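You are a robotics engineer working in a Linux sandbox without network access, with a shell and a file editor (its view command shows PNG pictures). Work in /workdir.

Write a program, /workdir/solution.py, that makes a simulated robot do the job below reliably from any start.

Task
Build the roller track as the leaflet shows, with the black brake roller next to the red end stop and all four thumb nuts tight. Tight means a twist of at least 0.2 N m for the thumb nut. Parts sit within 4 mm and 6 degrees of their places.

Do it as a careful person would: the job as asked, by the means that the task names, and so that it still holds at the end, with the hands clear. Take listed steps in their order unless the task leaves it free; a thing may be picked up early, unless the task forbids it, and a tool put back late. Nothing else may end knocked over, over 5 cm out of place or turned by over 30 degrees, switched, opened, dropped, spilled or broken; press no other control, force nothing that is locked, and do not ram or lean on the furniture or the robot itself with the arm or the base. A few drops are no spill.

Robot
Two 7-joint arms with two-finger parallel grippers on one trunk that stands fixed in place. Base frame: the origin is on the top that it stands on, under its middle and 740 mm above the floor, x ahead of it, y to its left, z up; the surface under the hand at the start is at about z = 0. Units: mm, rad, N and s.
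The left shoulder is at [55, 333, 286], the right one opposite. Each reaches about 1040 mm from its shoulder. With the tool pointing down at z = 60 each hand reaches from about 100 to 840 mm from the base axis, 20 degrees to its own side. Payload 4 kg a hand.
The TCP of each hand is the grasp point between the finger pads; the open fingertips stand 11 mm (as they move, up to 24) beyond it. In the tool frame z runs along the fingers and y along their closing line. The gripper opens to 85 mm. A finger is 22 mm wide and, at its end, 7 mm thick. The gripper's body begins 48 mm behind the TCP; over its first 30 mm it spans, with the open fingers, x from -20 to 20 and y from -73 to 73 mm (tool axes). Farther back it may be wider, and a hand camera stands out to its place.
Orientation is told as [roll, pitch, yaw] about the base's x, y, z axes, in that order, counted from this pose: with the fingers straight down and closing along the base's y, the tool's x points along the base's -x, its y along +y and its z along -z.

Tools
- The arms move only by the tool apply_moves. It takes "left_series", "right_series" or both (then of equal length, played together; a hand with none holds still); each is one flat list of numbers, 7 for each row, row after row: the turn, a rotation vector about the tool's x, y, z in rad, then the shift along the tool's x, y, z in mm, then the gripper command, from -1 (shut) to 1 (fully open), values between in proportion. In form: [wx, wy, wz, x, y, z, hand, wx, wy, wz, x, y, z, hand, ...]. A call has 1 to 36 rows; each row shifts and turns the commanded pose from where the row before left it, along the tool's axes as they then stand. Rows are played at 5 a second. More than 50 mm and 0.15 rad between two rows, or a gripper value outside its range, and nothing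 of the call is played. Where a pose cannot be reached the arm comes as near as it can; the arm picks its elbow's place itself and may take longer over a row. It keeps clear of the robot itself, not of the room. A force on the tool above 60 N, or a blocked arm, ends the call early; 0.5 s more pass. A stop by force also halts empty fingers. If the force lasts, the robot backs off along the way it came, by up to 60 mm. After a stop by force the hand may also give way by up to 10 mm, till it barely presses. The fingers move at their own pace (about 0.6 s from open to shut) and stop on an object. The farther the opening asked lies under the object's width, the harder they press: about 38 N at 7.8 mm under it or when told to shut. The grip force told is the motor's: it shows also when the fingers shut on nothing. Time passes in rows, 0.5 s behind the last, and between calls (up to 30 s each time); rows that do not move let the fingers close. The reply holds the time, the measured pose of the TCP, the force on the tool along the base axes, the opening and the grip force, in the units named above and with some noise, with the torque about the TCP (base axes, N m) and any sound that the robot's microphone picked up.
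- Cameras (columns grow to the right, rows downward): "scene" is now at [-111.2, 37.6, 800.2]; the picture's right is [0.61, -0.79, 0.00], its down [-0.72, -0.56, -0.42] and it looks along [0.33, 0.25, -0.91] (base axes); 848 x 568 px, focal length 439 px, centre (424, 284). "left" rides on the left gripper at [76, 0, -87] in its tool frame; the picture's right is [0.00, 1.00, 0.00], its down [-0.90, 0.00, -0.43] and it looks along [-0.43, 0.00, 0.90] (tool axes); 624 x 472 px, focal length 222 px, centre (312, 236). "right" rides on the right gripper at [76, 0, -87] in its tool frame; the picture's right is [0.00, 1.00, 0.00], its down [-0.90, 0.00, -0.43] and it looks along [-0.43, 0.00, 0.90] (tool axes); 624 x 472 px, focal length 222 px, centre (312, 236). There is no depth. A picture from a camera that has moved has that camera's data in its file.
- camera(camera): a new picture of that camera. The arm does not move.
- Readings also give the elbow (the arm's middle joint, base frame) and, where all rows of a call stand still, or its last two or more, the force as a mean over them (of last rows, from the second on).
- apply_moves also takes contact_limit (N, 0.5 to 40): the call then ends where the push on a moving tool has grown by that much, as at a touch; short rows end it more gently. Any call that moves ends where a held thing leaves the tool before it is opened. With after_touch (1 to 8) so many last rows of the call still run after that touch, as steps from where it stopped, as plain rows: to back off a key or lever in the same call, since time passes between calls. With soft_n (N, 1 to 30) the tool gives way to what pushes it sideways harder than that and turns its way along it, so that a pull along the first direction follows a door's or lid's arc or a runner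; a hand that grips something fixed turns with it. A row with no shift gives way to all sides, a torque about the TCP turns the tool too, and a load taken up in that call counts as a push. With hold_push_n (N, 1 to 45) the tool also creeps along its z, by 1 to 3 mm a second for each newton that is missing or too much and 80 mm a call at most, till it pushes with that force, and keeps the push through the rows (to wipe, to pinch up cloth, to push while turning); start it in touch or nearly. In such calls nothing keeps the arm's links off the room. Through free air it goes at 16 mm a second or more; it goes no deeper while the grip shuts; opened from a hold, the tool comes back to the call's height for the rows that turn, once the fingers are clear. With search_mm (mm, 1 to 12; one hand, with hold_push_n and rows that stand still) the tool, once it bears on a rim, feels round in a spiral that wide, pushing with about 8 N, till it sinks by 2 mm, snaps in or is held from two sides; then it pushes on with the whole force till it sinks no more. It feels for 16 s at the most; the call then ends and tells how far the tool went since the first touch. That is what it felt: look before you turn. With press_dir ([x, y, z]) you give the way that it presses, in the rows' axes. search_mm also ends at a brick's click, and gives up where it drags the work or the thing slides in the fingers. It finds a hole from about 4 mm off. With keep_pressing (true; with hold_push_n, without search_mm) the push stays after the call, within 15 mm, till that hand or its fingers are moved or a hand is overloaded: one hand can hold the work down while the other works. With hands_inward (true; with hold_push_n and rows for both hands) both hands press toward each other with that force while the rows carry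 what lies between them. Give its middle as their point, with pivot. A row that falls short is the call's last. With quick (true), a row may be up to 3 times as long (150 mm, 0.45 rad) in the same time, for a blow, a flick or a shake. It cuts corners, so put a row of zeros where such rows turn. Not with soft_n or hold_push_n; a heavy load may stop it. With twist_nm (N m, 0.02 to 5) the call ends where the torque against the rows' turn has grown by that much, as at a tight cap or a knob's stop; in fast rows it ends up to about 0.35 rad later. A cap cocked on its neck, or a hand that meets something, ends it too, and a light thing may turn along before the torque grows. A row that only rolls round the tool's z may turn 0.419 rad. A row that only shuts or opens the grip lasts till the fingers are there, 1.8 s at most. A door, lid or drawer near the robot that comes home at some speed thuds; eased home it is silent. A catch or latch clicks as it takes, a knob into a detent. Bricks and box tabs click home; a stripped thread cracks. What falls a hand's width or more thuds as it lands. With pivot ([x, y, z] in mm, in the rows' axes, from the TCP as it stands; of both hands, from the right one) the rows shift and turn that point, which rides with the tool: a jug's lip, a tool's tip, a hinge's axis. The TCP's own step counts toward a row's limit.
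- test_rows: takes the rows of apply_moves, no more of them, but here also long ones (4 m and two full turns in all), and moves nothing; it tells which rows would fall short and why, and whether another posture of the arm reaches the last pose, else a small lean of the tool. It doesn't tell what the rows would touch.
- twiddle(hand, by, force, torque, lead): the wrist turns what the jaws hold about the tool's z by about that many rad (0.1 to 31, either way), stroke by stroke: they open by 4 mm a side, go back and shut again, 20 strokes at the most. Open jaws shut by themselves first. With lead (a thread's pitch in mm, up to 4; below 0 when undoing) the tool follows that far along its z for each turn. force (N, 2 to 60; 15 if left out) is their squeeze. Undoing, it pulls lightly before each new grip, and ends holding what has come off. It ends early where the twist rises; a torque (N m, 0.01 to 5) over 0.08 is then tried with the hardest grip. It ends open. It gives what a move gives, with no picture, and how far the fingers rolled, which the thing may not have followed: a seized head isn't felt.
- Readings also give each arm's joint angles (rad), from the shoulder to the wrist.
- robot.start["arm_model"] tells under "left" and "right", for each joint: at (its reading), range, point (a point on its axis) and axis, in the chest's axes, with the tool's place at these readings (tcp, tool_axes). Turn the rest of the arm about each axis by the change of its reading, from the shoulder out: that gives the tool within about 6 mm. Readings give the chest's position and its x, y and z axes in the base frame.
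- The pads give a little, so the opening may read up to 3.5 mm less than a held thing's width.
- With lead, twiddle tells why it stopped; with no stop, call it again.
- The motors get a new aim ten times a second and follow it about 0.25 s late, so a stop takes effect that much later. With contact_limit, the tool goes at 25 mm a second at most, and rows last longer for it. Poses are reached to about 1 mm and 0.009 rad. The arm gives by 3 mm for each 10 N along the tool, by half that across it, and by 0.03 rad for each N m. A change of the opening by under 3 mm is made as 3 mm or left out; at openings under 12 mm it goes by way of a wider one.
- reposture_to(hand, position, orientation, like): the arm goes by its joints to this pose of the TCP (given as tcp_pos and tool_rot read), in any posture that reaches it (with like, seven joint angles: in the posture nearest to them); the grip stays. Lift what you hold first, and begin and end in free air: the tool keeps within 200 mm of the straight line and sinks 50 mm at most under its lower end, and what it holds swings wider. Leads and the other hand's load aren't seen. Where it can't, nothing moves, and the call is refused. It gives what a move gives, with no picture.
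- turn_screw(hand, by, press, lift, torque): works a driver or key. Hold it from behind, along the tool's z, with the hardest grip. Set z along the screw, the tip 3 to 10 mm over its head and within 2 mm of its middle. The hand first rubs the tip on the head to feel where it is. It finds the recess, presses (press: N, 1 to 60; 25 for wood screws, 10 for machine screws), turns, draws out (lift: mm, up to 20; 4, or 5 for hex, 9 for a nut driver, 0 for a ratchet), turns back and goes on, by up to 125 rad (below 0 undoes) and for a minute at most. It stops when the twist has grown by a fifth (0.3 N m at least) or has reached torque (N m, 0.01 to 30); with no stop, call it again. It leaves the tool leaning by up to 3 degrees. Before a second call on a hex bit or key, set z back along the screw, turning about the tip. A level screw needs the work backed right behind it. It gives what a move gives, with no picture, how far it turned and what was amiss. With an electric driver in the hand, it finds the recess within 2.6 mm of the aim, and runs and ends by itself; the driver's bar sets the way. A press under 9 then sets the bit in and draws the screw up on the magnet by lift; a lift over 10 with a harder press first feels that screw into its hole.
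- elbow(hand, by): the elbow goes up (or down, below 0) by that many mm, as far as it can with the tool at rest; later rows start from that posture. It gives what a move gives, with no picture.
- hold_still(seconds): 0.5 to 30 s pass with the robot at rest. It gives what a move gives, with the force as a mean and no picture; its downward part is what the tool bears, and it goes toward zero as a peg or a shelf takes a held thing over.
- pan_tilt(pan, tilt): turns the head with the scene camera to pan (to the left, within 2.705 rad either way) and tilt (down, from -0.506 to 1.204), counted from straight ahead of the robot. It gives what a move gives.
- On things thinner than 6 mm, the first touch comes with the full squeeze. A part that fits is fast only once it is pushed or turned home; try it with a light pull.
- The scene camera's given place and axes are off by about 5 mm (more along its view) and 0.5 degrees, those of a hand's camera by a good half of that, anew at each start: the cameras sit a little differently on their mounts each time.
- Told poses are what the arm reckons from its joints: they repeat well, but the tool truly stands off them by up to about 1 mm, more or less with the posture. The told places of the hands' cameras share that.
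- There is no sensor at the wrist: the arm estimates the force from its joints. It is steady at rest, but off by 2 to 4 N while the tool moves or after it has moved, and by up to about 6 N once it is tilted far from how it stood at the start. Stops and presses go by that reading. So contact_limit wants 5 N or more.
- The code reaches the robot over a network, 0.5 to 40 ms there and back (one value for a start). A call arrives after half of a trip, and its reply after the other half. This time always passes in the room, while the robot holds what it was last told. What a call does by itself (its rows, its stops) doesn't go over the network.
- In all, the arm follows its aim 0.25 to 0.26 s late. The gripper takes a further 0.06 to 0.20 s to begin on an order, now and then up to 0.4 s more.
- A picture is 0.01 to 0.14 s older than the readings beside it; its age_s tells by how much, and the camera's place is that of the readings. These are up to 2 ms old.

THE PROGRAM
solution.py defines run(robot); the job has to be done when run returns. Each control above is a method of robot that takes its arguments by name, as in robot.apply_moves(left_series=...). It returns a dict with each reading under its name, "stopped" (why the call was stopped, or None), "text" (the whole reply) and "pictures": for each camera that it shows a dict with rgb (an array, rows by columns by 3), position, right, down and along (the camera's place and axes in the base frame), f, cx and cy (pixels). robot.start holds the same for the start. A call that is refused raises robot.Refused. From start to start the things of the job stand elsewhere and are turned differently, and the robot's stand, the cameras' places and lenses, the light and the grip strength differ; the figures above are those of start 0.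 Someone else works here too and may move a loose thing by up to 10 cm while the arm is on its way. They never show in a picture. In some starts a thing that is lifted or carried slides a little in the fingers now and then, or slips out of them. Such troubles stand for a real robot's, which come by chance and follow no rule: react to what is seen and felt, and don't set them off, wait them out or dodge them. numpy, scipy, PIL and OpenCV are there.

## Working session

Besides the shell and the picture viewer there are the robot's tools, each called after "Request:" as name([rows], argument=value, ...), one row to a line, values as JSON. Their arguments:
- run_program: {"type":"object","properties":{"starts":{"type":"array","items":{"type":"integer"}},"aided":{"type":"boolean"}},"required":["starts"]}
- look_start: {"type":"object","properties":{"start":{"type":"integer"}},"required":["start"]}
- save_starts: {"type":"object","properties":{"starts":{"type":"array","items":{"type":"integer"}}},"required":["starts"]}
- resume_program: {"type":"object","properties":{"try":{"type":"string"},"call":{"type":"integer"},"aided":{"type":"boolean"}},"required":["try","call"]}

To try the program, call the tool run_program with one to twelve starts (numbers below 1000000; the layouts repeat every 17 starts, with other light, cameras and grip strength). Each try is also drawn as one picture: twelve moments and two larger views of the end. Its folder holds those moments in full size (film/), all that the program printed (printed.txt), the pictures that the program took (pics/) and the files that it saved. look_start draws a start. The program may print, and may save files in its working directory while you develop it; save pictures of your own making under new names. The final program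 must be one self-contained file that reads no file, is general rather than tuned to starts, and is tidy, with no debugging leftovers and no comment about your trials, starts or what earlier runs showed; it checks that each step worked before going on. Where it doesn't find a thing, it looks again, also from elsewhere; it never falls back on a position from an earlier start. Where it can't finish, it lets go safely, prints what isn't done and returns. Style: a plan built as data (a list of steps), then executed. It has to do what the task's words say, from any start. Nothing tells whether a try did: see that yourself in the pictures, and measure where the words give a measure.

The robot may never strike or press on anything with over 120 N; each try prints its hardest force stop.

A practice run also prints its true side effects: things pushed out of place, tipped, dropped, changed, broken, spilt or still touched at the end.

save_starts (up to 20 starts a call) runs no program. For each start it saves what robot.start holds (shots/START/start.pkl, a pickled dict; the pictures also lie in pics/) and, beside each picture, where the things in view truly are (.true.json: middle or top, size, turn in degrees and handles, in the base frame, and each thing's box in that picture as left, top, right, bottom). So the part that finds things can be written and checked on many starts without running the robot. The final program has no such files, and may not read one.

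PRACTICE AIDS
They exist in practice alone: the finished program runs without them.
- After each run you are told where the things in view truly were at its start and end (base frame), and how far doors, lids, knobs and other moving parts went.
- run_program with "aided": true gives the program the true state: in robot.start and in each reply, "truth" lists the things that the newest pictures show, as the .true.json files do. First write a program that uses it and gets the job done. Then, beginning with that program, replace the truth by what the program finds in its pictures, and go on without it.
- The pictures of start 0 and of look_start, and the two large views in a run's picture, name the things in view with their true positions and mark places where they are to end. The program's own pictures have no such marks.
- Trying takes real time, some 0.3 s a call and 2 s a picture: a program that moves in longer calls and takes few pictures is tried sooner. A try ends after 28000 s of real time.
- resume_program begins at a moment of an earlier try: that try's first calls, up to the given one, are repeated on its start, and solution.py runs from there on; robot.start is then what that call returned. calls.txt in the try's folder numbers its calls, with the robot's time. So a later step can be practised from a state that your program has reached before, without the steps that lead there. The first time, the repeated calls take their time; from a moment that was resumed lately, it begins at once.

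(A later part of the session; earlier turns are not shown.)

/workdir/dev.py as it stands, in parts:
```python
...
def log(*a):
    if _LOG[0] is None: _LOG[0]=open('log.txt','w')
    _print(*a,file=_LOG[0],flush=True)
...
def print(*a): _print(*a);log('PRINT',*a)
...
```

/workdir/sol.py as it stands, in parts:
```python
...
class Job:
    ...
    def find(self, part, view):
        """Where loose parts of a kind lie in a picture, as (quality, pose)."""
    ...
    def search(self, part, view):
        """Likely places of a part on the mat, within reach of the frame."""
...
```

Request:
run_program(starts=[0,1,2,3,4,5,7,8,9,12,14,15], aided=true)

```text
start 0: the program ran to its end; ended at 469 s after 265 calls; force stops 0; side effects: none; picture: runs/013_start0/film.png
truly, at the start (base frame, mm): track roller middle [188.0, 785.0, 22.0], turned 118.0 degrees; track roller middle [208.0, 747.0, 22.0], turned 118.0 degrees; track roller middle [248.0, 670.0, 22.0], turned 118.0 degrees; track roller middle [268.0, 632.0, 22.0], turned 118.0 degrees; brake roller middle [226.0, 713.0, 22.0], turned 118.0 degrees; end stop middle [462.0, 21.0, 26.0], turned -160.0 degrees; guide rail middle [445.0, 307.0, 16.0], turned 95.0 degrees; guide rail middle [203.0, 133.0, 16.0], turned -15.0 degrees; thumb nut middle [210.0, -33.0, 8.0], turned 0.0 degrees; thumb nut middle [98.0, 32.0, 8.0], turned 36.0 degrees; thumb nut middle [200.0, 41.0, 8.0], turned -43.0 degrees; thumb nut middle [347.0, 27.0, 8.0], turned 11.0 degrees; roller rest middle [227.0, 711.0, 6.0], turned -62.0 degrees; yellow route label middle [266.0, 1056.0, 75.0], turned -90.0 degrees; network card middle [380.0, -150.0, 26.0], turned -90.0 degrees; roll guide middle [285.0,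 -125.0, 27.0], turned -90.0 degrees
truly, at the end (base frame, mm): track roller middle [304.0, 396.0, 30.0], turned 90.0 degrees; track roller middle [305.0, 345.0, 30.0], turned 90.0 degrees; track roller middle [305.0, 445.0, 30.0], turned 90.0 degrees; track roller middle [305.0, 495.0, 30.0], turned 90.0 degrees; brake roller middle [305.0, 296.0, 30.0], turned 90.0 degrees; end stop middle [444.0, 2.0, 8.0], turned -168.0 degrees; guide rail middle [445.0, 307.0, 16.0], turned 95.0 degrees; guide rail middle [203.0, 133.0, 16.0], turned -15.0 degrees; thumb nut middle [210.0, -33.0, 8.0], turned 0.0 degrees; thumb nut middle [98.0, 32.0, 8.0], turned 36.0 degrees; thumb nut middle [200.0, 41.0, 8.0], turned -43.0 degrees; thumb nut middle [347.0, 27.0, 8.0], turned 11.0 degrees; spare printer cover middle [375.0, -745.0, 32.0], turned -90.0 degrees; battery pack middle [225.0, -780.0, 28.0], turned -90.0 degrees; bearing clip middle [215.0, -665.0, 9.0], turned -90.0 degrees; bearing clip middle [215.0, -720.0, 9.0], turned -90.0 degrees
fit track roller 4: the fingers came down on something
fit the end stop: stopped in row 7 (left hand): the held thing left the tool; the commanded pose is now the measured one
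fit the end stop: no end stop found within reach
fit the end stop: no end stop found within reach
fit the end stop: no end stop found within reach
fit the end stop: no end stop found within reach
fit the end stop: no end stop found within reach
Not done: fit the end stop; fit guide rail 1; fit guide rail 2; fit thumb nut 1; tighten thumb nut 1; fit thumb nut 2; tighten thumb nut 2; fit thumb nut 3; tighten thumb nut 3; fit thumb nut 4; tighten thumb nut 4; check the track

start 1: the program ran to its end; ended at 877 s after 458 calls; force stops 0; side effects: none; picture: runs/013_start1/film.png
truly, at the start (base frame, mm): track roller middle [196.0, 293.0, 22.0], turned 128.0 degrees; track roller middle [222.0, 259.0, 22.0], turned 128.0 degrees; track roller middle [275.0, 191.0, 22.0], turned 128.0 degrees; track roller middle [301.0, 157.0, 22.0], turned 128.0 degrees; brake roller middle [245.0, 229.0, 22.0], turned 128.0 degrees; end stop middle [390.0, -455.0, 26.0], turned -90.0 degrees; guide rail middle [340.0, -345.0, 16.0], turned 0.0 degrees; guide rail middle [360.0, -405.0, 16.0], turned 5.0 degrees; thumb nut middle [281.0, -558.0, 8.0], turned -59.0 degrees; thumb nut middle [271.0, -484.0, 8.0], turned 89.0 degrees; thumb nut middle [224.0, -503.0, 8.0], turned -28.0 degrees; leaflet middle [581.0, -93.0, 133.0], turned -99.0 degrees; network card middle [380.0, -650.0, 26.0], turned -90.0 degrees; roll guide middle [285.0, -625.0, 27.0], turned -90.0 degrees
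truly, at the end (base frame, mm): track roller middle [306.0, -105.0, 30.0], turned 90.0 degrees; track roller middle [305.0, -155.0, 30.0], turned 90.0 degrees; track roller middle [305.0, -54.0, 30.0], turned 90.0 degrees; track roller middle [305.0, -4.0, 30.0], turned 90.0 degrees; brake roller middle [305.0, -206.0, 30.0], turned 90.0 degrees; end stop middle [304.0, -245.0, 40.0], turned -90.0 degrees; guide rail middle [238.0, -131.0, 56.0], turned 90.0 degrees; guide rail middle [373.0, -129.0, 56.0], turned 90.0 degrees; thumb nut middle [373.0, -282.0, 56.0], turned -146.0 degrees; thumb nut middle [237.0, 22.0, 56.0], turned -10.0 degrees; thumb nut middle [373.0, 22.0, 56.0], turned 174.0 degrees; thumb nut middle [237.0, -282.0, 56.0], turned -51.0 degrees; purple route label middle [266.0, 617.0, 75.0], turned -90.0 degrees; yellow route label middle [266.0, 556.0, 75.0], turned -90.0 degrees; label dispenser middle [301.0, 678.0, 38.0], turned -90.0 degrees; platen roller middle [229.0, -803.0, 17.0], turned 0.0 degrees
fit track roller 4: the fingers came down on something
fit the end stop: stopped in row 6 (right hand): the held thing left the tool; the commanded pose is now the measured one
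fit thumb nut 2: the fingers did not get the thumb nut
The track is built.

start 2: the program ran to its end; ended at 821 s after 390 calls; force stops 0; side effects: none; picture: runs/013_start2/film.png
truly, at the start (base frame, mm): track roller middle [286.0, 671.0, 22.0], turned 116.0 degrees; track roller middle [305.0, 633.0, 22.0], turned 116.0 degrees; track roller middle [342.0, 555.0, 22.0], turned 116.0 degrees; track roller middle [361.0, 516.0, 22.0], turned 116.0 degrees; brake roller middle [321.0, 599.0, 22.0], turned 116.0 degrees; end stop middle [430.0, -91.0, 26.0], turned -87.0 degrees; guide rail middle [328.0, 53.0, 16.0], turned 4.0 degrees; guide rail middle [340.0, 3.0, 16.0], turned 0.0 degrees; thumb nut middle [32.0, 107.0, 8.0], turned -178.0 degrees; thumb nut middle [98.0, -152.0, 8.0], turned -50.0 degrees; thumb nut middle [305.0, -68.0, 8.0], turned 62.0 degrees; thumb nut middle [224.0, -142.0, 8.0], turned -173.0 degrees; roller rest middle [322.0, 596.0, 6.0], turned -64.0 degrees; roll guide middle [285.0, -225.0, 27.0], turned -90.0 degrees; network card middle [380.0, -250.0, 26.0], turned -90.0 degrees; leaflet middle [576.0, 383.0, 133.0], turned -86.0 degrees
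truly, at the end (base frame, mm): track roller middle [304.0, 296.0, 30.0], turned 90.0 degrees; track roller middle [305.0, 245.0, 30.0], turned 90.0 degrees; track roller middle [304.0, 346.0, 30.0], turned 90.0 degrees; track roller middle [305.0, 396.0, 30.0], turned 90.0 degrees; brake roller middle [305.0, 195.0, 30.0], turned 90.0 degrees; end stop middle [304.0, 155.0, 40.0], turned -90.0 degrees; guide rail middle [236.0, 271.0, 56.0], turned 90.0 degrees; guide rail middle [374.0, 270.0, 56.0], turned -90.0 degrees; thumb nut middle [373.0, 118.0, 56.0], turned -169.0 degrees; thumb nut middle [237.0, 118.0, 56.0], turned -75.0 degrees; thumb nut middle [237.0, 422.0, 56.0], turned -41.0 degrees; thumb nut middle [373.0, 422.0, 56.0], turned 178.0 degrees; spare printer base middle [301.0, -620.0, 28.0], turned -90.0 degrees; bearing clip middle [215.0, -765.0, 9.0], turned -90.0 degrees; spare printer cover middle [375.0, -845.0, 32.0], turned -90.0 degrees; bearing clip middle [215.0, -820.0, 9.0], turned -90.0 degrees
fit thumb nut 1: stopped in row 5 (right hand): the held thing left the tool; the commanded pose is now the measured one
tighten thumb nut 1: stopped in row 27 (left hand): the held thing left the tool; the commanded pose is now the measured one
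tighten thumb nut 1: stopped in row 31 (left hand): the held thing left the tool; the commanded pose is now the measured one
The track is built.

start 3: the program ran to its end; ended at 876 s after 454 calls; force stops 0; side effects: none; picture: runs/013_start3/film.png
truly, at the start (base frame, mm): track roller middle [415.0, 470.0, 22.0], turned 85.0 degrees; track roller middle [411.0, 427.0, 22.0], turned 85.0 degrees; track roller middle [403.0, 341.0, 22.0], turned 85.0 degrees; track roller middle [399.0, 299.0, 22.0], turned 85.0 degrees; brake roller middle [407.0, 390.0, 22.0], turned 85.0 degrees; end stop middle [447.0, -269.0, 26.0], turned -79.0 degrees; guide rail middle [430.0, 21.0, 16.0], turned 86.0 degrees; guide rail middle [189.0, -197.0, 16.0], turned -176.0 degrees; thumb nut middle [156.0, -314.0, 8.0], turned -166.0 degrees; thumb nut middle [150.0, -375.0, 8.0], turned -51.0 degrees; thumb nut middle [315.0, -262.0, 8.0], turned 99.0 degrees; thumb nut middle [422.0, -330.0, 8.0], turned -145.0 degrees; roller rest middle [407.0, 387.0, 6.0], turned -95.0 degrees; leaflet middle [592.0, 33.0, 133.0], turned -97.0 degrees
truly, at the end (base frame, mm): track roller middle [305.0, 46.0, 30.0], turned 90.0 degrees; track roller middle [306.0, 95.0, 30.0], turned 90.0 degrees; track roller middle [304.0, 145.0, 30.0], turned 90.0 degrees; track roller middle [304.0, 195.0, 30.0], turned 90.0 degrees; brake roller middle [305.0, -5.0, 30.0], turned 90.0 degrees; end stop middle [304.0, -45.0, 40.0], turned -90.0 degrees; guide rail middle [374.0, 71.0, 56.0], turned 90.0 degrees; guide rail middle [237.0, 71.0, 56.0], turned -90.0 degrees; thumb nut middle [237.0, -82.0, 56.0], turned 95.0 degrees; thumb nut middle [373.0,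 -82.0, 56.0], turned -158.0 degrees; thumb nut middle [237.0, 222.0, 56.0], turned -42.0 degrees; thumb nut middle [373.0, 222.0, 56.0], turned 170.0 degrees; yellow route label middle [266.0, 756.0, 75.0], turned -90.0 degrees; purple route label middle [266.0, 817.0, 75.0], turned -90.0 degrees; print head middle [305.0, -605.0, 19.0], turned -90.0 degrees; narrow label roll middle [405.0, -605.0, 37.0], turned 0.0 degrees
fit track roller 3: the fingers came down on something
fit guide rail 1: the guide rail is not in its seat
fit guide rail 1: the guide rail did not go into its seat
check the track: not confirmed: fit guide rail 1
Not done: check the track

start 4: the program ran to its end; ended at 755 s after 371 calls; force stops 0; side effects: none; picture: runs/013_start4/film.png
truly, at the start (base frame, mm): track roller middle [383.0, 825.0, 22.0], turned 75.0 degrees; track roller middle [372.0, 784.0, 22.0], turned 75.0 degrees; track roller middle [350.0, 701.0, 22.0], turned 75.0 degrees; track roller middle [339.0, 659.0, 22.0], turned 75.0 degrees; brake roller middle [362.0, 747.0, 22.0], turned 75.0 degrees; end stop middle [425.0, 29.0, 26.0], turned -71.0 degrees; guide rail middle [299.0, 215.0, 16.0], turned 175.0 degrees; guide rail middle [353.0, 132.0, 16.0], turned -176.0 degrees; thumb nut middle [87.0, 140.0, 8.0], turned -157.0 degrees; thumb nut middle [143.0, 128.0, 8.0], turned 90.0 degrees; thumb nut middle [239.0, 21.0, 8.0], turned 146.0 degrees; thumb nut middle [297.0, 15.0, 8.0], turned 113.0 degrees; network card middle [380.0, -100.0, 26.0], turned -90.0 degrees; roll guide middle [285.0, -75.0, 27.0], turned -90.0 degrees; roller rest middle [362.0, 745.0, 6.0], turned -105.0 degrees; roll guide middle [285.0, -125.0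, 27.0], turned -90.0 degrees
truly, at the end (base frame, mm): track roller middle [305.0, 395.0, 30.0], turned 90.0 degrees; track roller middle [305.0, 446.0, 30.0], turned 90.0 degrees; track roller middle [306.0, 495.0, 30.0], turned 90.0 degrees; track roller middle [304.0, 545.0, 30.0], turned 90.0 degrees; brake roller middle [304.0, 346.0, 30.0], turned -90.0 degrees; end stop middle [304.0, 305.0, 40.0], turned -90.0 degrees; guide rail middle [372.0, 421.0, 56.0], turned 90.0 degrees; guide rail middle [238.0, 419.0, 56.0], turned -90.0 degrees; thumb nut middle [373.0, 268.0, 56.0], turned 136.0 degrees; thumb nut middle [237.0, 268.0, 56.0], turned 65.0 degrees; thumb nut middle [373.0, 572.0, 56.0], turned 154.0 degrees; thumb nut middle [237.0, 572.0, 56.0], turned 78.0 degrees; spare printer cover middle [375.0, -695.0, 32.0], turned -90.0 degrees; battery pack middle [225.0, -730.0, 28.0], turned -90.0 degrees; bearing clip middle [215.0, -670.0, 9.0], turned -90.0 degrees; bearing clip middle [215.0, -615.0, 9.0], turned -90.0 degrees
fit thumb nut 1: stopped in row 12 (left hand): the held thing left the tool; the commanded pose is now the measured one
The track is built.

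start 5: the program ran to its end; ended at 755 s after 391 calls; force stops 0; side effects: none; picture: runs/013_start5/film.png
truly, at the start (base frame, mm): track roller middle [143.0, 811.0, 22.0], turned 127.0 degrees; track roller middle [169.0, 776.0, 22.0], turned 127.0 degrees; track roller middle [221.0, 707.0, 22.0], turned 127.0 degrees; track roller middle [247.0, 673.0, 22.0], turned 127.0 degrees; brake roller middle [192.0, 746.0, 22.0], turned 127.0 degrees; end stop middle [338.0, 37.0, 26.0], turned -172.0 degrees; guide rail middle [328.0, 205.0, 16.0], turned -1.0 degrees; guide rail middle [307.0, 152.0, 16.0], turned -1.0 degrees; thumb nut middle [98.0, 63.0, 8.0], turned -175.0 degrees; thumb nut middle [168.0, 86.0, 8.0], turned -2.0 degrees; thumb nut middle [286.0, 53.0, 8.0], turned 86.0 degrees; thumb nut middle [288.0, 5.0, 8.0], turned 83.0 degrees; network card middle [330.0, -100.0, 26.0], turned -90.0 degrees; roller rest middle [193.0, 744.0, 6.0], turned -53.0 degrees; roll guide middle [235.0, -75.0, 27.0], turned -90.0 degrees; roll guide middle [235.0, -125.0, 27.0], turned -90.0 degrees
truly, at the end (base frame, mm): track roller middle [255.0, 445.0, 30.0], turned 90.0 degrees; track roller middle [254.0, 395.0, 30.0], turned 90.0 degrees; track roller middle [255.0, 495.0, 30.0], turned 90.0 degrees; track roller middle [256.0, 545.0, 30.0], turned 90.0 degrees; brake roller middle [254.0, 345.0, 30.0], turned 90.0 degrees; end stop middle [254.0, 305.0, 40.0], turned -90.0 degrees; guide rail middle [322.0, 419.0, 56.0], turned 90.0 degrees; guide rail middle [187.0, 419.0, 56.0], turned 90.0 degrees; thumb nut middle [323.0, 268.0, 56.0], turned 100.0 degrees; thumb nut middle [187.0, 268.0, 56.0], turned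 -42.0 degrees; thumb nut middle [187.0, 572.0, 56.0], turned 165.0 degrees; thumb nut middle [323.0, 572.0, 56.0], turned 135.0 degrees; spare printer cover middle [325.0, -695.0, 32.0], turned -90.0 degrees; battery pack middle [175.0, -730.0, 28.0], turned -90.0 degrees; bearing clip middle [165.0, -670.0, 9.0], turned -90.0 degrees; bearing clip middle [165.0, -615.0, 9.0], turned -90.0 degrees
fit track roller 3: the fingers came down on something
fit thumb nut 3: out of reach
check the track: not confirmed: fit guide rail 1
Not done: check the track

start 7: the program ran to its end; ended at 275 s after 241 calls; force stops 0; side effects: none; picture: runs/013_start7/film.png
truly, at the start (base frame, mm): track roller middle [284.0, 596.0, 22.0], turned 92.0 degrees; track roller middle [285.0, 553.0, 22.0], turned 92.0 degrees; track roller middle [288.0, 467.0, 22.0], turned 92.0 degrees; track roller middle [289.0, 424.0, 22.0], turned 92.0 degrees; brake roller middle [286.0, 515.0, 22.0], turned 92.0 degrees; end stop middle [558.0, -95.0, 26.0], turned -76.0 degrees; guide rail middle [281.0, -41.0, 16.0], turned 1.0 degrees; guide rail middle [247.0, -95.0, 16.0], turned -4.0 degrees; thumb nut middle [129.0, -149.0, 8.0], turned 2.0 degrees; thumb nut middle [132.0, -249.0, 8.0], turned 163.0 degrees; thumb nut middle [368.0, -198.0, 8.0], turned 29.0 degrees; thumb nut middle [294.0, -201.0, 8.0], turned 23.0 degrees; leaflet middle [564.0, 217.0, 133.0], turned -77.0 degrees; roller rest middle [287.0, 512.0, 6.0], turned -88.0 degrees; roll guide middle [285.0, -325.0, 27.0], turned -90.0 degrees
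truly, at the end (base frame, mm): track roller middle [306.0, 145.0, 30.0], turned 90.0 degrees; track roller middle [305.0, 196.0, 30.0], turned 90.0 degrees; track roller middle [304.0, 246.0, 30.0], turned 90.0 degrees; track roller middle [304.0, 294.0, 30.0], turned 90.0 degrees; brake roller middle [305.0, 95.0, 30.0], turned 90.0 degrees; end stop middle [305.0, 55.0, 40.0], turned -90.0 degrees; guide rail middle [237.0, 170.0, 56.0], turned 90.0 degrees; guide rail middle [374.0, 170.0, 56.0], turned -90.0 degrees; thumb nut middle [330.0, 321.0, 16.0], turned 124.0 degrees; thumb nut middle [132.0, -249.0, 8.0], turned 163.0 degrees; thumb nut middle [368.0, -198.0, 8.0], turned 29.0 degrees; thumb nut middle [294.0, -201.0, 8.0], turned 23.0 degrees; spare printer base middle [301.0, -720.0, 28.0], turned -90.0 degrees; narrow label roll middle [405.0, -505.0, 37.0], turned 0.0 degrees; print head middle [305.0, -505.0, 19.0], turned -90.0 degrees; bearing clip middle [215.0, -865.0, 9.0], turned -90.0 degrees
fit track roller 3: the fingers came down on something
fit thumb nut 1: the thumb nut is not in its seat
fit thumb nut 1: the fingers came down on something
fit thumb nut 1: the fingers came down on something
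fit thumb nut 1: the fingers came down on something
fit thumb nut 1: the fingers came down on something
fit thumb nut 1: the fingers came down on something
Not done: fit thumb nut 1; tighten thumb nut 1; fit thumb nut 2; tighten thumb nut 2; fit thumb nut 3; tighten thumb nut 3; fit thumb nut 4; tighten thumb nut 4; check the track

start 8: the program ran to its end; ended at 884 s after 454 calls; force stops 2, the hardest at 60 N; side effects: none; picture: runs/013_start8/film.png
truly, at the start (base frame, mm): track roller middle [187.0, 692.0, 22.0], turned 114.0 degrees; track roller middle [205.0, 653.0, 22.0], turned 114.0 degrees; track roller middle [240.0, 574.0, 22.0], turned 114.0 degrees; track roller middle [258.0, 535.0, 22.0], turned 114.0 degrees; brake roller middle [220.0, 618.0, 22.0], turned 114.0 degrees; end stop middle [437.0, -86.0, 26.0], turned 124.0 degrees; guide rail middle [241.0, 51.0, 16.0], turned 2.0 degrees; guide rail middle [335.0, 4.0, 16.0], turned 1.0 degrees; thumb nut middle [185.0, -51.0, 8.0], turned 153.0 degrees; thumb nut middle [108.0, -159.0, 8.0], turned 177.0 degrees; thumb nut middle [291.0, -52.0, 8.0], turned -5.0 degrees; thumb nut middle [283.0, -147.0, 8.0], turned 90.0 degrees; roller rest middle [221.0, 616.0, 6.0], turned -66.0 degrees; leaflet middle [573.0, 303.0, 133.0], turned -93.0 degrees; roll guide middle [285.0, -225.0, 27.0], turned -90.0 degrees; network card middle [380.0, -250.0, 26.0], turned -90.0 degrees
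truly, at the end (base frame, mm): track roller middle [305.0, 246.0, 30.0], turned 90.0 degrees; track roller middle [305.0, 296.0, 30.0], turned 90.0 degrees; track roller middle [305.0, 346.0, 30.0], turned 90.0 degrees; track roller middle [306.0, 396.0, 30.0], turned 90.0 degrees; brake roller middle [304.0, 195.0, 30.0], turned 90.0 degrees; end stop middle [303.0, 155.0, 40.0], turned 90.0 degrees; guide rail middle [237.0, 270.0, 56.0], turned 90.0 degrees; guide rail middle [373.0, 271.0, 56.0], turned 90.0 degrees; thumb nut middle [373.0, 422.0, 56.0], turned 86.0 degrees; thumb nut middle [237.0, 118.0, 56.0], turned 127.0 degrees; thumb nut middle [237.0, 422.0, 56.0], turned -71.0 degrees; thumb nut middle [373.0, 118.0, 56.0], turned 79.0 degrees; spare printer base middle [301.0, -620.0, 28.0], turned -90.0 degrees; bearing clip middle [215.0, -765.0, 9.0], turned -90.0 degrees; spare printer cover middle [375.0, -845.0, 32.0], turned -90.0 degrees; bearing clip middle [215.0, -820.0, 9.0], turned -90.0 degrees
fit track roller 3: the fingers came down on something
fit the end stop: stopped in row 5 (left hand): the held thing left the tool; the commanded pose is now the measured one
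fit guide rail 2: the guide rail did not go into its seat
tighten thumb nut 1: stopped in row 8 (left hand): the held thing left the tool; the commanded pose is now the measured one
tighten thumb nut 1: stopped in row 32 (left hand): the held thing left the tool; the commanded pose is now the measured one
tighten thumb nut 1: stopped in row 26 (left hand): the force on the tool passed its limit at 60 N (the readings are from after the stop); the commanded pose is now the measured one
fit thumb nut 3: stopped in row 3 (left hand): the force on the tool passed its limit at 60 N (the readings are from after the stop); the commanded pose is now the measured one
The track is built.

start 9: the program ran to its end; ended at 917 s after 463 calls; force stops 0; side effects: none; picture: runs/013_start9/film.png
truly, at the start (base frame, mm): track roller middle [176.0, 461.0, 22.0], turned 108.0 degrees; track roller middle [190.0, 420.0, 22.0], turned 108.0 degrees; track roller middle [216.0, 338.0, 22.0], turned 108.0 degrees; track roller middle [230.0, 297.0, 22.0], turned 108.0 degrees; brake roller middle [201.0, 384.0, 22.0], turned 108.0 degrees; end stop middle [416.0, -238.0, 26.0], turned -95.0 degrees; guide rail middle [101.0, -152.0, 16.0], turned 178.0 degrees; guide rail middle [340.0, -197.0, 16.0], turned 0.0 degrees; thumb nut middle [147.0, -256.0, 8.0], turned 91.0 degrees; thumb nut middle [288.0, -331.0, 8.0], turned 54.0 degrees; thumb nut middle [282.0, -253.0, 8.0], turned 60.0 degrees; thumb nut middle [500.0, -306.0, 8.0], turned -158.0 degrees; leaflet middle [547.0, 77.0, 133.0], turned -77.0 degrees; roller rest middle [202.0, 382.0, 6.0], turned -72.0 degrees; yellow route label middle [266.0, 756.0, 75.0], turned -90.0 degrees
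truly, at the end (base frame, mm): track roller middle [304.0, 145.0, 30.0], turned 90.0 degrees; track roller middle [305.0, 45.0, 30.0], turned 90.0 degrees; track roller middle [305.0, 95.0, 30.0], turned 90.0 degrees; track roller middle [304.0, 195.0, 30.0], turned 90.0 degrees; brake roller middle [306.0, -5.0, 30.0], turned 90.0 degrees; end stop middle [304.0, -45.0, 40.0], turned -90.0 degrees; guide rail middle [236.0, 69.0, 56.0], turned 90.0 degrees; guide rail middle [373.0, 69.0, 56.0], turned -90.0 degrees; thumb nut middle [237.0, 222.0, 56.0], turned 16.0 degrees; thumb nut middle [373.0, 222.0, 56.0], turned -177.0 degrees; thumb nut middle [237.0, -82.0, 56.0], turned -6.0 degrees; thumb nut middle [373.0, -82.0, 56.0], turned -167.0 degrees; narrow label roll middle [405.0, -605.0, 37.0], turned 0.0 degrees; print head middle [305.0, -605.0, 19.0], turned -90.0 degrees; platen roller middle [229.0, -602.0, 17.0], turned 0.0 degrees; spare printer base middle [301.0, -820.0, 28.0], turned -90.0 degrees
fit track roller 4: the fingers came down on something
fit guide rail 1: the guide rail did not go into its seat
The track is built.

start 12: the program ran to its end; ended at 703 s after 358 calls; force stops 0; side effects: none; picture: runs/013_start12/film.png
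truly, at the start (base frame, mm): track roller middle [262.0, 946.0, 22.0], turned 110.0 degrees; track roller middle [277.0, 906.0, 22.0], turned 110.0 degrees; track roller middle [307.0, 825.0, 22.0], turned 110.0 degrees; track roller middle [321.0, 785.0, 22.0], turned 110.0 degrees; brake roller middle [290.0, 871.0, 22.0], turned 110.0 degrees; end stop middle [407.0, 172.0, 26.0], turned 156.0 degrees; guide rail middle [438.0, 514.0, 16.0], turned -96.0 degrees; guide rail middle [383.0, 312.0, 16.0], turned 0.0 degrees; thumb nut middle [40.0, 183.0, 8.0], turned 7.0 degrees; thumb nut middle [191.0, 99.0, 8.0], turned -12.0 degrees; thumb nut middle [200.0, 194.0, 8.0], turned 81.0 degrees; thumb nut middle [247.0, 257.0, 8.0], turned 62.0 degrees; network card middle [380.0, 0.0, 26.0], turned -90.0 degrees; roll guide middle [285.0, 25.0, 27.0], turned -90.0 degrees; roll guide middle [285.0, -25.0, 27.0], turned -90.0 degrees; narrow label roll middle [405.0, -155.0, 37.0], turned 0.0 degrees
truly, at the end (base frame, mm): track roller middle [305.0, 545.0, 30.0], turned 90.0 degrees; track roller middle [305.0, 495.0, 30.0], turned 90.0 degrees; track roller middle [306.0, 595.0, 30.0], turned 90.0 degrees; track roller middle [306.0, 645.0, 30.0], turned 90.0 degrees; brake roller middle [305.0, 445.0, 30.0], turned 90.0 degrees; end stop middle [304.0, 405.0, 40.0], turned 90.0 degrees; guide rail middle [237.0, 521.0, 56.0], turned -90.0 degrees; guide rail middle [372.0, 521.0, 56.0], turned 90.0 degrees; thumb nut middle [40.0, 183.0, 8.0], turned 7.0 degrees; thumb nut middle [373.0, 672.0, 56.0], turned -22.0 degrees; thumb nut middle [237.0, 368.0, 56.0], turned 28.0 degrees; battery pack middle [225.0, -630.0, 28.0], turned -90.0 degrees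; spare printer cover middle [375.0, -595.0, 32.0], turned -90.0 degrees; bearing clip middle [215.0, -570.0, 9.0], turned -90.0 degrees; bearing clip middle [215.0, -515.0, 9.0], turned -90.0 degrees; spare printer base middle [301.0, -370.0, 28.0], turned -90.0 degrees
tighten thumb nut 3: the fingers did not get the nut
tighten thumb nut 3: the fingers did not get the nut
tighten thumb nut 3: stopped in row 24 (left hand): the held thing left the tool; the commanded pose is now the measured one
tighten thumb nut 3: the fingers did not get the nut
tighten thumb nut 3: stopped in row 25 (left hand): the held thing left the tool; the commanded pose is now the measured one
tighten thumb nut 3: stopped in row 28 (left hand): the held thing left the tool; the commanded pose is now the measured one
Not done: tighten thumb nut 3; fit thumb nut 4; tighten thumb nut 4; check the track

start 14: the program ran to its end; ended at 179 s after 315 calls; force stops 0; side effects: none; picture: runs/013_start14/film.png
truly, at the start (base frame, mm): track roller middle [117.0, 216.0, 22.0], turned 102.0 degrees; track roller middle [126.0, 174.0, 22.0], turned 102.0 degrees; track roller middle [144.0, 90.0, 22.0], turned 102.0 degrees; track roller middle [153.0, 48.0, 22.0], turned 102.0 degrees; brake roller middle [133.0, 138.0, 22.0], turned 102.0 degrees; end stop middle [653.0, -329.0, 26.0], turned -40.0 degrees; guide rail middle [339.0, -387.0, 16.0], turned 28.0 degrees; guide rail middle [521.0, -323.0, 16.0], turned 45.0 degrees; thumb nut middle [566.0, -449.0, 8.0], turned 157.0 degrees; thumb nut middle [401.0, -558.0, 8.0], turned 169.0 degrees; thumb nut middle [499.0, -440.0, 8.0], turned 15.0 degrees; thumb nut middle [680.0, -424.0, 8.0], turned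 -176.0 degrees; leaflet middle [523.0, 67.0, 133.0], turned -45.0 degrees; peel bar middle [601.0, -594.0, 14.0], turned -45.0 degrees; roll guide middle [643.0, -523.0, 27.0], turned -45.0 degrees; roll guide middle [679.0, -559.0, 27.0], turned -45.0 degrees
truly, at the end (base frame, mm): track roller middle [116.0, 222.0, 22.0], turned 102.0 degrees; track roller middle [290.0, -141.0, 30.0], turned 135.0 degrees; track roller middle [255.0, -105.0, 30.0], turned 135.0 degrees; track roller middle [220.0, -70.0, 30.0], turned 135.0 degrees; brake roller middle [135.0, 132.0, 22.0], turned 102.0 degrees; end stop middle [653.0, -329.0, 26.0], turned -40.0 degrees; guide rail middle [339.0, -387.0, 16.0], turned 28.0 degrees; guide rail middle [521.0, -323.0, 16.0], turned 45.0 degrees; thumb nut middle [566.0, -449.0, 8.0], turned 157.0 degrees; thumb nut middle [401.0, -558.0, 8.0], turned 169.0 degrees; thumb nut middle [499.0, -440.0, 8.0], turned 15.0 degrees; thumb nut middle [680.0, -424.0, 8.0], turned -176.0 degrees; yellow route label middle [-205.0, 298.0, 75.0], turned -45.0 degrees; roller rest middle [134.0, 135.0, 6.0], turned -78.0 degrees; label dispenser middle [-267.0, 409.0, 38.0], turned -45.0 degrees; leaflet middle [523.0, 67.0, 133.0], turned -45.0 degrees
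fit track roller 3: the fingers came down on something
fit track roller 4: out of reach
fit track roller 4: out of reach
fit track roller 4: out of reach
fit track roller 4: out of reach
fit track roller 4: out of reach
fit track roller 4: out of reach
Not done: fit track roller 4; fit the brake roller; fit the end stop; fit guide rail 1; fit guide rail 2; fit thumb nut 1; tighten thumb nut 1; fit thumb nut 2; tighten thumb nut 2; fit thumb nut 3; tighten thumb nut 3; fit thumb nut 4; tighten thumb nut 4; check the track

start 15: the program ran to its end; ended at 179 s after 150 calls; force stops 0; side effects: none; picture: runs/013_start15/film.png
truly, at the start (base frame, mm): track roller middle [107.0, 209.0, 22.0], turned 136.0 degrees; track roller middle [138.0, 179.0, 22.0], turned 136.0 degrees; track roller middle [200.0, 119.0, 22.0], turned 136.0 degrees; track roller middle [231.0, 89.0, 22.0], turned 136.0 degrees; brake roller middle [165.0, 153.0, 22.0], turned 136.0 degrees; end stop middle [733.0, -306.0, 26.0], turned -6.0 degrees; guide rail middle [370.0, -397.0, 16.0], turned -140.0 degrees; guide rail middle [565.0, -322.0, 16.0], turned 45.0 degrees; thumb nut middle [347.0, -503.0, 8.0], turned -36.0 degrees; thumb nut middle [523.0, -599.0, 8.0], turned 96.0 degrees; thumb nut middle [525.0, -467.0, 8.0], turned 140.0 degrees; thumb nut middle [649.0, -364.0, 8.0], turned -166.0 degrees; leaflet middle [515.0, 77.0, 133.0], turned -45.0 degrees; roll guide middle [643.0, -523.0, 27.0], turned -45.0 degrees; peel bar middle [601.0, -594.0, 14.0], turned -45.0 degrees; roll guide middle [679.0, -559.0, 27.0], turned -45.0 degrees
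truly, at the end (base frame, mm): track roller middle [108.0, 208.0, 22.0], turned 136.0 degrees; track roller middle [289.0, -142.0, 30.0], turned 135.0 degrees; track roller middle [254.0, -106.0, 30.0], turned 135.0 degrees; track roller middle [220.0, -70.0, 30.0], turned 135.0 degrees; brake roller middle [170.0, 149.0, 22.0], turned 136.0 degrees; end stop middle [733.0, -306.0, 26.0], turned -6.0 degrees; guide rail middle [370.0, -397.0, 16.0], turned -140.0 degrees; guide rail middle [565.0, -322.0, 16.0], turned 45.0 degrees; thumb nut middle [347.0, -503.0, 8.0], turned -36.0 degrees; thumb nut middle [523.0, -599.0, 8.0], turned 96.0 degrees; thumb nut middle [525.0, -467.0, 8.0], turned 140.0 degrees; thumb nut middle [649.0, -364.0, 8.0], turned -166.0 degrees; roller rest middle [167.0, 150.0, 6.0], turned -44.0 degrees; leaflet middle [515.0, 77.0, 133.0], turned -45.0 degrees
fit track roller 3: the fingers came down on something
fit track roller 3: the fingers came down on something
fit track roller 3: the track roller is not in its seat
fit track roller 3: the track roller is not in its seat
fit track roller 3: the track roller is not in its seat
fit track roller 3: the track roller is not in its seat
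Not done: fit track roller 3; fit track roller 4; fit the brake roller; fit the end stop; fit guide rail 1; fit guide rail 2; fit thumb nut 1; tighten thumb nut 1; fit thumb nut 2; tighten thumb nut 2; fit thumb nut 3; tighten thumb nut 3; fit thumb nut 4; tighten thumb nut 4; check the track
```

```bash
cd /workdir; cat > lg.sh <<'EOF'
#!/bin/bash
# lg.sh run start pattern before after
f=runs/$(printf %03d $1)_start$2/log.txt
grep -v "pic \|^   find.*  \.$" $f | sed "s/{'contact_limit': 12}/CL/; s/the force on the tool changed by as much as was asked.*/TOUCH/; s/; the commanded pose is now the measured one//; s/'press_dir': \[[^]]*\]//; s/  */ /g; s/apply //" | grep -m${6:-1} -B$4 -A$5 -- "$3" | cut -c1-${W:-190}
EOF
chmod +x lg.sh; ./lg.sh 13 0 "PRINT fit the end" 7 4; echo; ./lg.sh 13 1 "PRINT fit the end" 4 6; echo;  ./lg.sh 13 2 "PRINT fit thumb" 3 4; echo; ./lg.sh 13 4 "PRINT fit thumb" 3 4;  echo; ./lg.sh 13 8 "PRINT fit the end" 3 4
```

```text
 find end stop 0.68 [461. 25.1 25.8 109.2 0. ] err [-1. 4.1 -0.2] -0.8 .
 choose left -1.04 [461. 25.1 25.8 109.2 0. ] lean -0.2 off -4 relay False
 [112 l 1 t=152.3] [462.3 20.5 87.7] w 27.5 0.0 F [-0.5 -0.5 1.1] Tz 0.2 q [ 0.3 1. -0.8 0. ] 
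 [113 l 7 t=154.3] CL [462.5 20.8 55.6] w 27.5 0.1 F [0.1 0.6 1.9] Tz 0.18 q [ 0.3 1. -0.8 -0. ] 
 [114 l 1 t=155.2] [462.6 20.8 55.7] w 15.9 37.7 F [0.3 0.7 2.3] Tz 0.17 q [ 0.3 1. -0.8 -0. ] 
 measure_load [ 5.9 0.3 29.2 2.2 186.7 -2.6] change [ -3.6 -0.9 -13.3] err [-0.8 -0.3 -0.1] 0.3
 [116 l 16 t=156.9] [453.3 49.8 142.3] w 0.0 30.5 F [0.8 1.1 1.7] Tz 0.05 q [ 0.2 0.9 -0.8 -0. ] stopped in row 7 (left hand): the held thing left the tool
PRINT fit the end stop: stopped in row 7 (left hand): the held thing left the tool
 [117 l 1 t=158.1] [453.7 49.9 142.6] w 34.0 0.1 F [1.4 1.2 1.8] Tz 0.1 q [ 0.2 0.9 -0.8 -0. ] 
 [118 l 2 t=159.0] [452.8 49.8 177.6] w 34.0 0.1 F [ 0.3 0.7 -0.5] Tz -0.11 q [ 0.2 0.8 -0.9 -0. ] 
 [121 l 11 t=162.5] [304.5 -8.3 215.5] w 85.3 0.1 F [0.9 0. 0.5] Tz 0.12 q [ 0.2 0.7 -1.3 0.7] 
 [123 l 21 t=168.5] [304.5 751. 214.4] w 85.3 0.0 F [ 0.5 -0.1 0.7] Tz 0.15 q [-1.7 0.9 -1.4 1.6] 

 [118 r 7 t=160.7] CL [ 390.6 -455.4 53.9] w 27.7 0.0 F [0.2 1.5 0.7] Tz -0.03 q [-0.3 0.5 0. 0.4] 
 [119 r 1 t=161.8] [ 391.7 -455.6 53.9] w 16.0 23.0 F [1.7 0.9 2.1] Tz -0.01 q [-0.3 0.5 0. 0.4] 
 measure_load [-1.7 -0.1 28.1 -1.1 -5.5 0.7] change [ 1.7 -0.6 -5.5] err [-0.1 0.5 -0.2] 0.1
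 [121 r 12 t=163.5] [ 390.5 -444.6 140.5] w 0.0 19.2 F [-0.5 0.8 -1.2] Tz -0.06 q [-0.3 0.3 0.1 0.4] stopped in row 6 (right hand): the held thing left the tool
PRINT fit the end stop: stopped in row 6 (right hand): the held thing left the tool
 [122 r 1 t=164.6] [ 390.4 -444.3 140.5] w 33.9 0.0 F [-0.3 -0.4 -0.9] Tz -0.11 q [-0.3 0.3 0.1 0.4] 
 [123 r 2 t=165.6] [ 390.4 -444.2 175.7] w 33.9 0.0 F [ 2.1 0.3 -0.5] Tz -0.01 q [-0.3 0.3 0.1 0.4] 
 find end stop 0.84 [ 387.9 -456. 25.9 0.3 0. ] err [-0.1 -1. -0.1] 0.3 .
 choose right -1.85 [ 387.9 -456. 25.9 -179.7 -0. ] lean -0.0 off 0 relay False
 [126 r 3 t=167.1] [ 387.7 -455.9 109.6] w 28.1 0.0 F [ 0.6 2.2 -0.9] Tz 0.08 q [-0.3 0.4 0.1 0.4] 
 find end stop 0.85 [ 388.1 -455.7 25.7 0.2 0. ] err [ 0.1 -0.7 -0.3] 0.2 .

 [172 r 4 t=230.8] {'hold_push_n': 8, } [237. 414.5 82.8] w 26.5 24.3 F [ 1.2 -1.8 8.2] Tz -0.16 q [1.3 1. 0. 0.4] 
 [173 r 4 t=238.0] {'hold_push_n': 8, , 'search_mm': 4} [236.5 412.1 82.5] w 25.2 25.1 F [ 0.3 -0.5 2.7] Tz -0.11 q [1.3 1. 0. 0.4] the right tool went since the first touch: [-0.3, -2.4, -0
 [174 r 5 t=239.8] [236.4 392.2 109.6] w 0.0 18.5 F [ 0.8 -1. 2.7] Tz -0.09 q [1.3 0.9 0. 0.4] stopped in row 5 (right hand): the held thing left the tool
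PRINT fit thumb nut 1: stopped in row 5 (right hand): the held thing left the tool
 [175 r 1 t=241.0] [236.4 392.3 109.7] w 34.0 0.1 F [ 0.4 -1. 3. ] Tz -0.1 q [1.3 0.9 0. 0.4] 
 [176 r 2 t=242.7] [235.4 392.4 143.2] w 34.0 0.2 F [ 1. -1.9 1.9] Tz -0.11 q [1.3 0.9 0. 0.4] 
 find thumb nut 0.62 [236.9 422.1 63.5 -0.1 0. ] err [-0.1 0.1 1.5] .
 choose right -5.40 [236.9 422.1 63.5 -67.6 -0. ] lean 0.4 off 7 relay False

 [165 l 1 t=224.9] [298.5 14.1 28.6] w 26.7 27.9 F [0.8 0.5 0.9] Tz -0.03 q [ 0.7 0.7 -0.4 -1. ] 
 measure_load [ 0.2 0.2 18.8 0.5 -0.5 -0. ] change [-0.2 1.3 -0.5] err [ 1.8 -1.3 1.8]
 [167 l 23 t=228.2] [402. 258.1 110.9] w 0.0 19.9 F [ 0.6 -0.8 -0.5] Tz -0.03 q [-0.1 0.4 -0.3 -0.8] heard: thud | stopped in row 12 (left hand): the held thing left the tool
PRINT fit thumb nut 1: stopped in row 12 (left hand): the held thing left the tool
 [168 l 1 t=229.3] [402. 258.1 110.9] w 34.0 0.0 F [ 0.6 -0.7 -0.5] Tz -0.03 q [-0.1 0.4 -0.3 -0.8] 
 [169 l 2 t=230.2] [402.2 258.5 146. ] w 34.0 0.1 F [ 0.3 -2.6 -1.2] Tz -0.07 q [-0.1 0.3 -0.4 -0.8] 
 find thumb nut 0.76 [395. 197.3 8. 0.1 -0. ] err [1. 0.3 0. ] .
 choose left -1.96 [ 395. 197.3 8. -179.9 0. ] lean -0.0 off 0 relay False

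 [119 l 1 t=158.4] [431.6 -90.2 53.8] w 16.0 43.8 F [-0.5 1.5 0.8] Tz 0.08 q [ 0.7 0.9 -0.2 -1.6] 
 measure_load [ 7.4 -0.3 27.3 1.6 -4.4 0.9] change [-7.4 0.1 -4.4] err [-0.4 0.2 0.5] -0.3
 [121 l 13 t=159.8] [431.3 -89.6 139.5] w 0.0 31.9 F [ 0.1 1.5 -0.9] Tz 0.09 q [ 0.7 0.7 -0.2 -1.5] stopped in row 5 (left hand): the held thing left the tool
PRINT fit the end stop: stopped in row 5 (left hand): the held thing left the tool
 [122 l 1 t=160.9] [431.3 -89.6 139.5] w 34.0 0.1 F [ 0. 1.7 -1. ] Tz 0.08 q [ 0.7 0.7 -0.2 -1.5] 
 [123 l 2 t=161.8] [431.2 -89.8 174.3] w 34.0 0.0 F [-0.7 1.5 -0.9] Tz -0.01 q [ 0.7 0.7 -0.2 -1.5] 
 find end stop 0.89 [442.4 -83.9 25.8 33.7 -0. ] err [-0.6 0.1 -0.2] -0.3 .
 choose left -2.45 [ 442.4 -83.9 25.8 -146.3 0. ] lean -0.0 off 0 relay False
```

```bash
cd /workdir && grep -h "measure_load" runs/013_*/log.txt | python3 -c "
import sys,re
import numpy as np
for l in sys.stdin:
    c=np.array(re.search(r'change \[([^]]*)\]',l)[1].split(),float)
    if abs(c[0])>3 or abs(c[1])>3 or abs(c[2])>50: print(re.sub(' +',' ',l.strip()))
"; grep -c measure_load runs/013_*/log.txt | tr '\n' ' '
```

```text
measure_load [-3.6 0.1 16. 0.6 53. 3.4] change [ 3.6 -0.1 53. ] err [-3.3 -1.9 -0.8] 0.1
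measure_load [ -0.1 0.2 18.7 0.6 -17.3 2.5] change [ -3.3 -2.9 -70.3] err [-0.4 0.4 -2. ] 0.9
measure_load [ 0.6 0.1 15.6 0.1 -2.3 -2.2] change [ -3.1 -0.4 -46.9] err [ 0.3 0.5 -0.9] 0.1
measure_load [ 1.5 0.1 18.8 0.2 178.6 0.8] change [ 0.6 -3.2 -29.5] err [ 1.1 -0.5 0. ] -0.1
measure_load [ 5.9 0.3 29.2 2.2 186.7 -2.6] change [ -3.6 -0.9 -13.3] err [-0.8 -0.3 -0.1] 0.3
measure_load [-2.8 -0.1 15.2 0.3 51.4 2.4] change [ 2.8 0.7 51.4] err [-3.2 -2. -0.2] -0.2
measure_load [ -0. -0. 16.3 0.4 -15.2 2.2] change [ -2.7 -1.2 -66.5] err [-1.1 -0.1 -1. ] 0.8
measure_load [-4.8 -0.2 16.1 0.1 30.4 1.6] change [ 4.8 -0.2 30.4] err [-3. -1.7 -1.1] -0.3
measure_load [-0.9 -0.3 15.4 0.1 -9. -0.3] change [ -3.9 0.6 -39.4] err [ 0.7 0.3 -0.5] 0.1
measure_load [ 3.9 -0.1 19.2 0.6 429.1 -0.1] change [-3.9 2.1 28.6] err [ 0.7 -4.1 2.4]
measure_load [-5.2 -0.7 16.4 -0.3 36.4 -2.8] change [ 6.9 -2.1 52.8] err [-4. 0.9 -1.8] 0.2
measure_load [ 5.9 -0.9 27.8 -2.7 189.7 -0.9] change [ -3.9 0.5 -10.3] err [-0.4 0.1 -0. ] 0.1
measure_load [ 2.3 -0.9 18.3 -1. -98.4 -0.1] change [-1.9 2.9 94.1] err [-0.8 3. 4.3]
measure_load [ 0.9 3.4 12.5 0.3 -3.7 -4.2] change [-0.9 3.4 -3.7] err [5.2 0.2 1.6] 0.2
measure_load [-5.7 -0.2 17.9 0.1 35.1 0.3] change [ 7.2 -2.4 51.8] err [-5.5 0.9 -1.6] -0.1
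measure_load [ -0.6 -0.2 15.3 0.6 192.7 2.6] change [ -5.3 2.4 157.5] err [0.6 0.2 0.4] 2.0
measure_load [ 0.7 0.2 19.3 0.2 -413.9 0. ] change [ -1.1 4.6 -13.9] err [-0.9 0.2 4.3]
measure_load [ -3.2 -0.1 22.3 0. -37.6 -0. ] change [ 3.2 -2.2 -37.6] err [ 3.5 -0.4 -2.7]
measure_load [ -1.1 0.3 16.6 0. -25.6 2.2] change [ 1.9 -3.2 -43.4] err [-0.9 -0.9 -2.3] -0.2
measure_load [-4.2 0.2 16.2 -0. 19.4 -0.4] change [ 4.7 -2.6 8.8] err [-3.6 -0.1 -1.8] 0.7
measure_load [ 1.3 0. 12.2 -0.1 14.9 -4.7] change [-1.3 3.7 14.9] err [ 0.6 -0.3 1. ] 0.4
measure_load [ 6.1 0.1 26.7 1.5 -4.4 0.5] change [-6.1 0.7 -4.4] err [-0.9 0.3 0.2] 0.1
measure_load [-27.4 -0.9 27.1 1.5 69.4 8.4] change [-2.6 -7.3 60.9] err [-2. 0.2 -5.5] -0.2
measure_load [-30.4 -0.2 20.4 0.2 -65.3 2. ] change [ 0.4 2.1 -70.8] err [-0.6 26. -1. ] -0.4
measure_load [ -30.2 -0.2 19.6 0.2 -120. 2.4] change [ -0.2 0.8 -54.8] err [-0.4 26.2 -2.6] -0.5
measure_load [-75. -0.6 44.9 1.5 266.5 7.1] change [ 0.5 -8.7 62.6] err [-1. -1.4 -7.4] -0.5
measure_load [ 3.5 0. 16.5 0.1 252.3 -0. ] change [-3.8 4.6 52.3] err [3.1 3.1 4.5]
measure_load [ 3. 0.1 16.4 -0.3 79.5 -0. ] change [-2.4 2.8 67.6] err [-0.2 -3.2 3.2]
measure_load [ 6.7 0.2 16.1 0.4 456.5 -0.1] change [-6.9 4.7 56.5] err [6.9 1.6 3.9]
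measure_load [ 1.5 0.3 23. 0.5 375.9 -0.1] change [ 7.7 -3.9 -80.6] err [-0.3 0.7 -0.1]
measure_load [ 5.8 -0.3 15.8 -0.9 387.3 -4.6] change [ -6.1 1.2 -12.7] err [ 0. 0.8 -1. ] -0.2
measure_load [ 7.6 0.1 27.1 0. -3. -2.2] change [-7.6 0.4 -3. ] err [-0.2 0.3 0. ] 0.2
measure_load [ 3.3 -0.2 16.7 -0.2 64.8 0. ] change [-3.3 3.4 64.8] err [ 3.3 -1.2 3.9]
measure_load [ 1.6 -0.3 16.3 -0.7 76.4 0. ] change [-2.4 2.6 71.7] err [ 0.5 -3.8 2.8]
measure_load [ -5.3 -0. 24.6 -0.1 -111.6 0. ] change [ 5.3 -4.6 -111.6] err [-3.6 3.9 -4.7]
measure_load [ 3.3 0.1 18. -0.1 239. 0. ] change [-3.4 2.7 41.1] err [ 2.2 -0.5 2.9]
measure_load [ -1.7 0.1 28.7 0.2 336.9 -0.1] change [ 7.9 -4. -66.6] err [-7. 0. -3.1]
measure_load [-6.1 -0. 17.1 -0.6 27.4 -3.4] change [ 6.9 -2.3 41.2] err [-4.5 0.2 -1.6] 0.2
measure_load [ 7.4 -0.3 27.3 1.6 -4.4 0.9] change [-7.4 0.1 -4.4] err [-0.4 0.2 0.5] -0.3
measure_load [ -30.1 0.1 19.6 -0.2 -108.6 2. ] change [ 0.1 -0.2 -94.9] err [-0.1 -1.9 1.2] -0.2
measure_load [-30. 0.1 20.6 -0.3 -56. 0.1] change [-0.2 -0.9 52.6] err [-0.9 -1.4 1.7] -0.1
measure_load [-23.2 -0.1 28.8 0.1 82.8 1.8] change [ -7.2 -7.9 138.8] err [2.4 3.5 2.4] 0.2
measure_load [ -1.3 0.1 23.6 0. -323.7 0. ] change [-1. -0.1 76.3] err [-0.6 0.5 0.1]
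measure_load [ -2.2 -0.1 22. -0.2 -57.5 -0.1] change [ 2.2 -2. -57.5] err [ 0. 1.8 -2.2]
measure_load [ 3.5 -0.1 15.7 0.2 72. -0. ] change [-3.5 4.3 72. ] err [-3.7 -0.7 4.6]
measure_load [ 0.5 -0.1 20.3 -0.6 68.9 -0. ] change [ 0.6 -1.2 58. ] err [-0.7 -0.2 0.1]
measure_load [ -4.1 -0.2 25.3 -0.1 359. -1.4] change [ 6.6 -3.7 -41. ] err [-5.2 -2.4 -4. ] 0.2
measure_load [ 0.3 -0. 19.5 -0.2 394.2 -1.5] change [-6.1 3.8 35.2] err [-0. -0.7 -0.4] -0.6
measure_load [ -2. -0.2 23.1 0.1 372.6 0.3] change [ 3.9 -2.5 -27.4] err [-3.1 -1.4 -2.2] 0.5
measure_load [ 0.2 -0. 20.1 0.2 388. 0.8] change [-3.1 2. 15.4] err [-0. -0.8 -0.3] 0.2
measure_load [ -4.2 -0. 23.9 0. 340.7 -0.3] change [ 5.9 -2.3 -56.1] err [-5.5 -0.2 -1.9] 0.4
measure_load [ 5.6 0.1 26.7 -1. -5. -0.5] change [-5.6 0.8 -5. ] err [-0.6 -0.1 0.3] 0.4
measure_load [-29.9 0.3 20.2 -0.2 52.7 1.3] change [-0.1 -0.2 61.3] err [-0.8 40.5 -0.3] 0.4
measure_load [-29.4 0.3 21.7 -0.4 120.6 0.1] change [-0.4 -1.6 67.9] err [-1.3 40.5 -0.2] 0.2
measure_load [-20.4 0. 23.2 0.1 195.7 6. ] change [-8.8 -2.5 75.1] err [-0. 31. -1.3] 0.4
measure_load [ 3.2 0. 17.2 0.7 226.1 -0.1] change [-3.3 4. 26.1] err [ 3.2 -0. 3.3]
measure_load [ 3.3 -0. 17.2 0.1 253.1 -0. ] change [-3.4 3.9 53.1] err [3.4 1.4 3.8]
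runs/013_start0/log.txt:11 runs/013_start1/log.txt:25 runs/013_start12/log.txt:22 runs/013_start14/log.txt:6 runs/013_start15/log.txt:12 runs/013_start2/log.txt:25 runs/013_start3/log.txt:33 runs/013_start4/log.txt:25 runs/013_start5/log.txt:26 runs/013_start7/log.txt:18 runs/013_start8/log.txt:30 runs/013_start9/log.txt:29 
```

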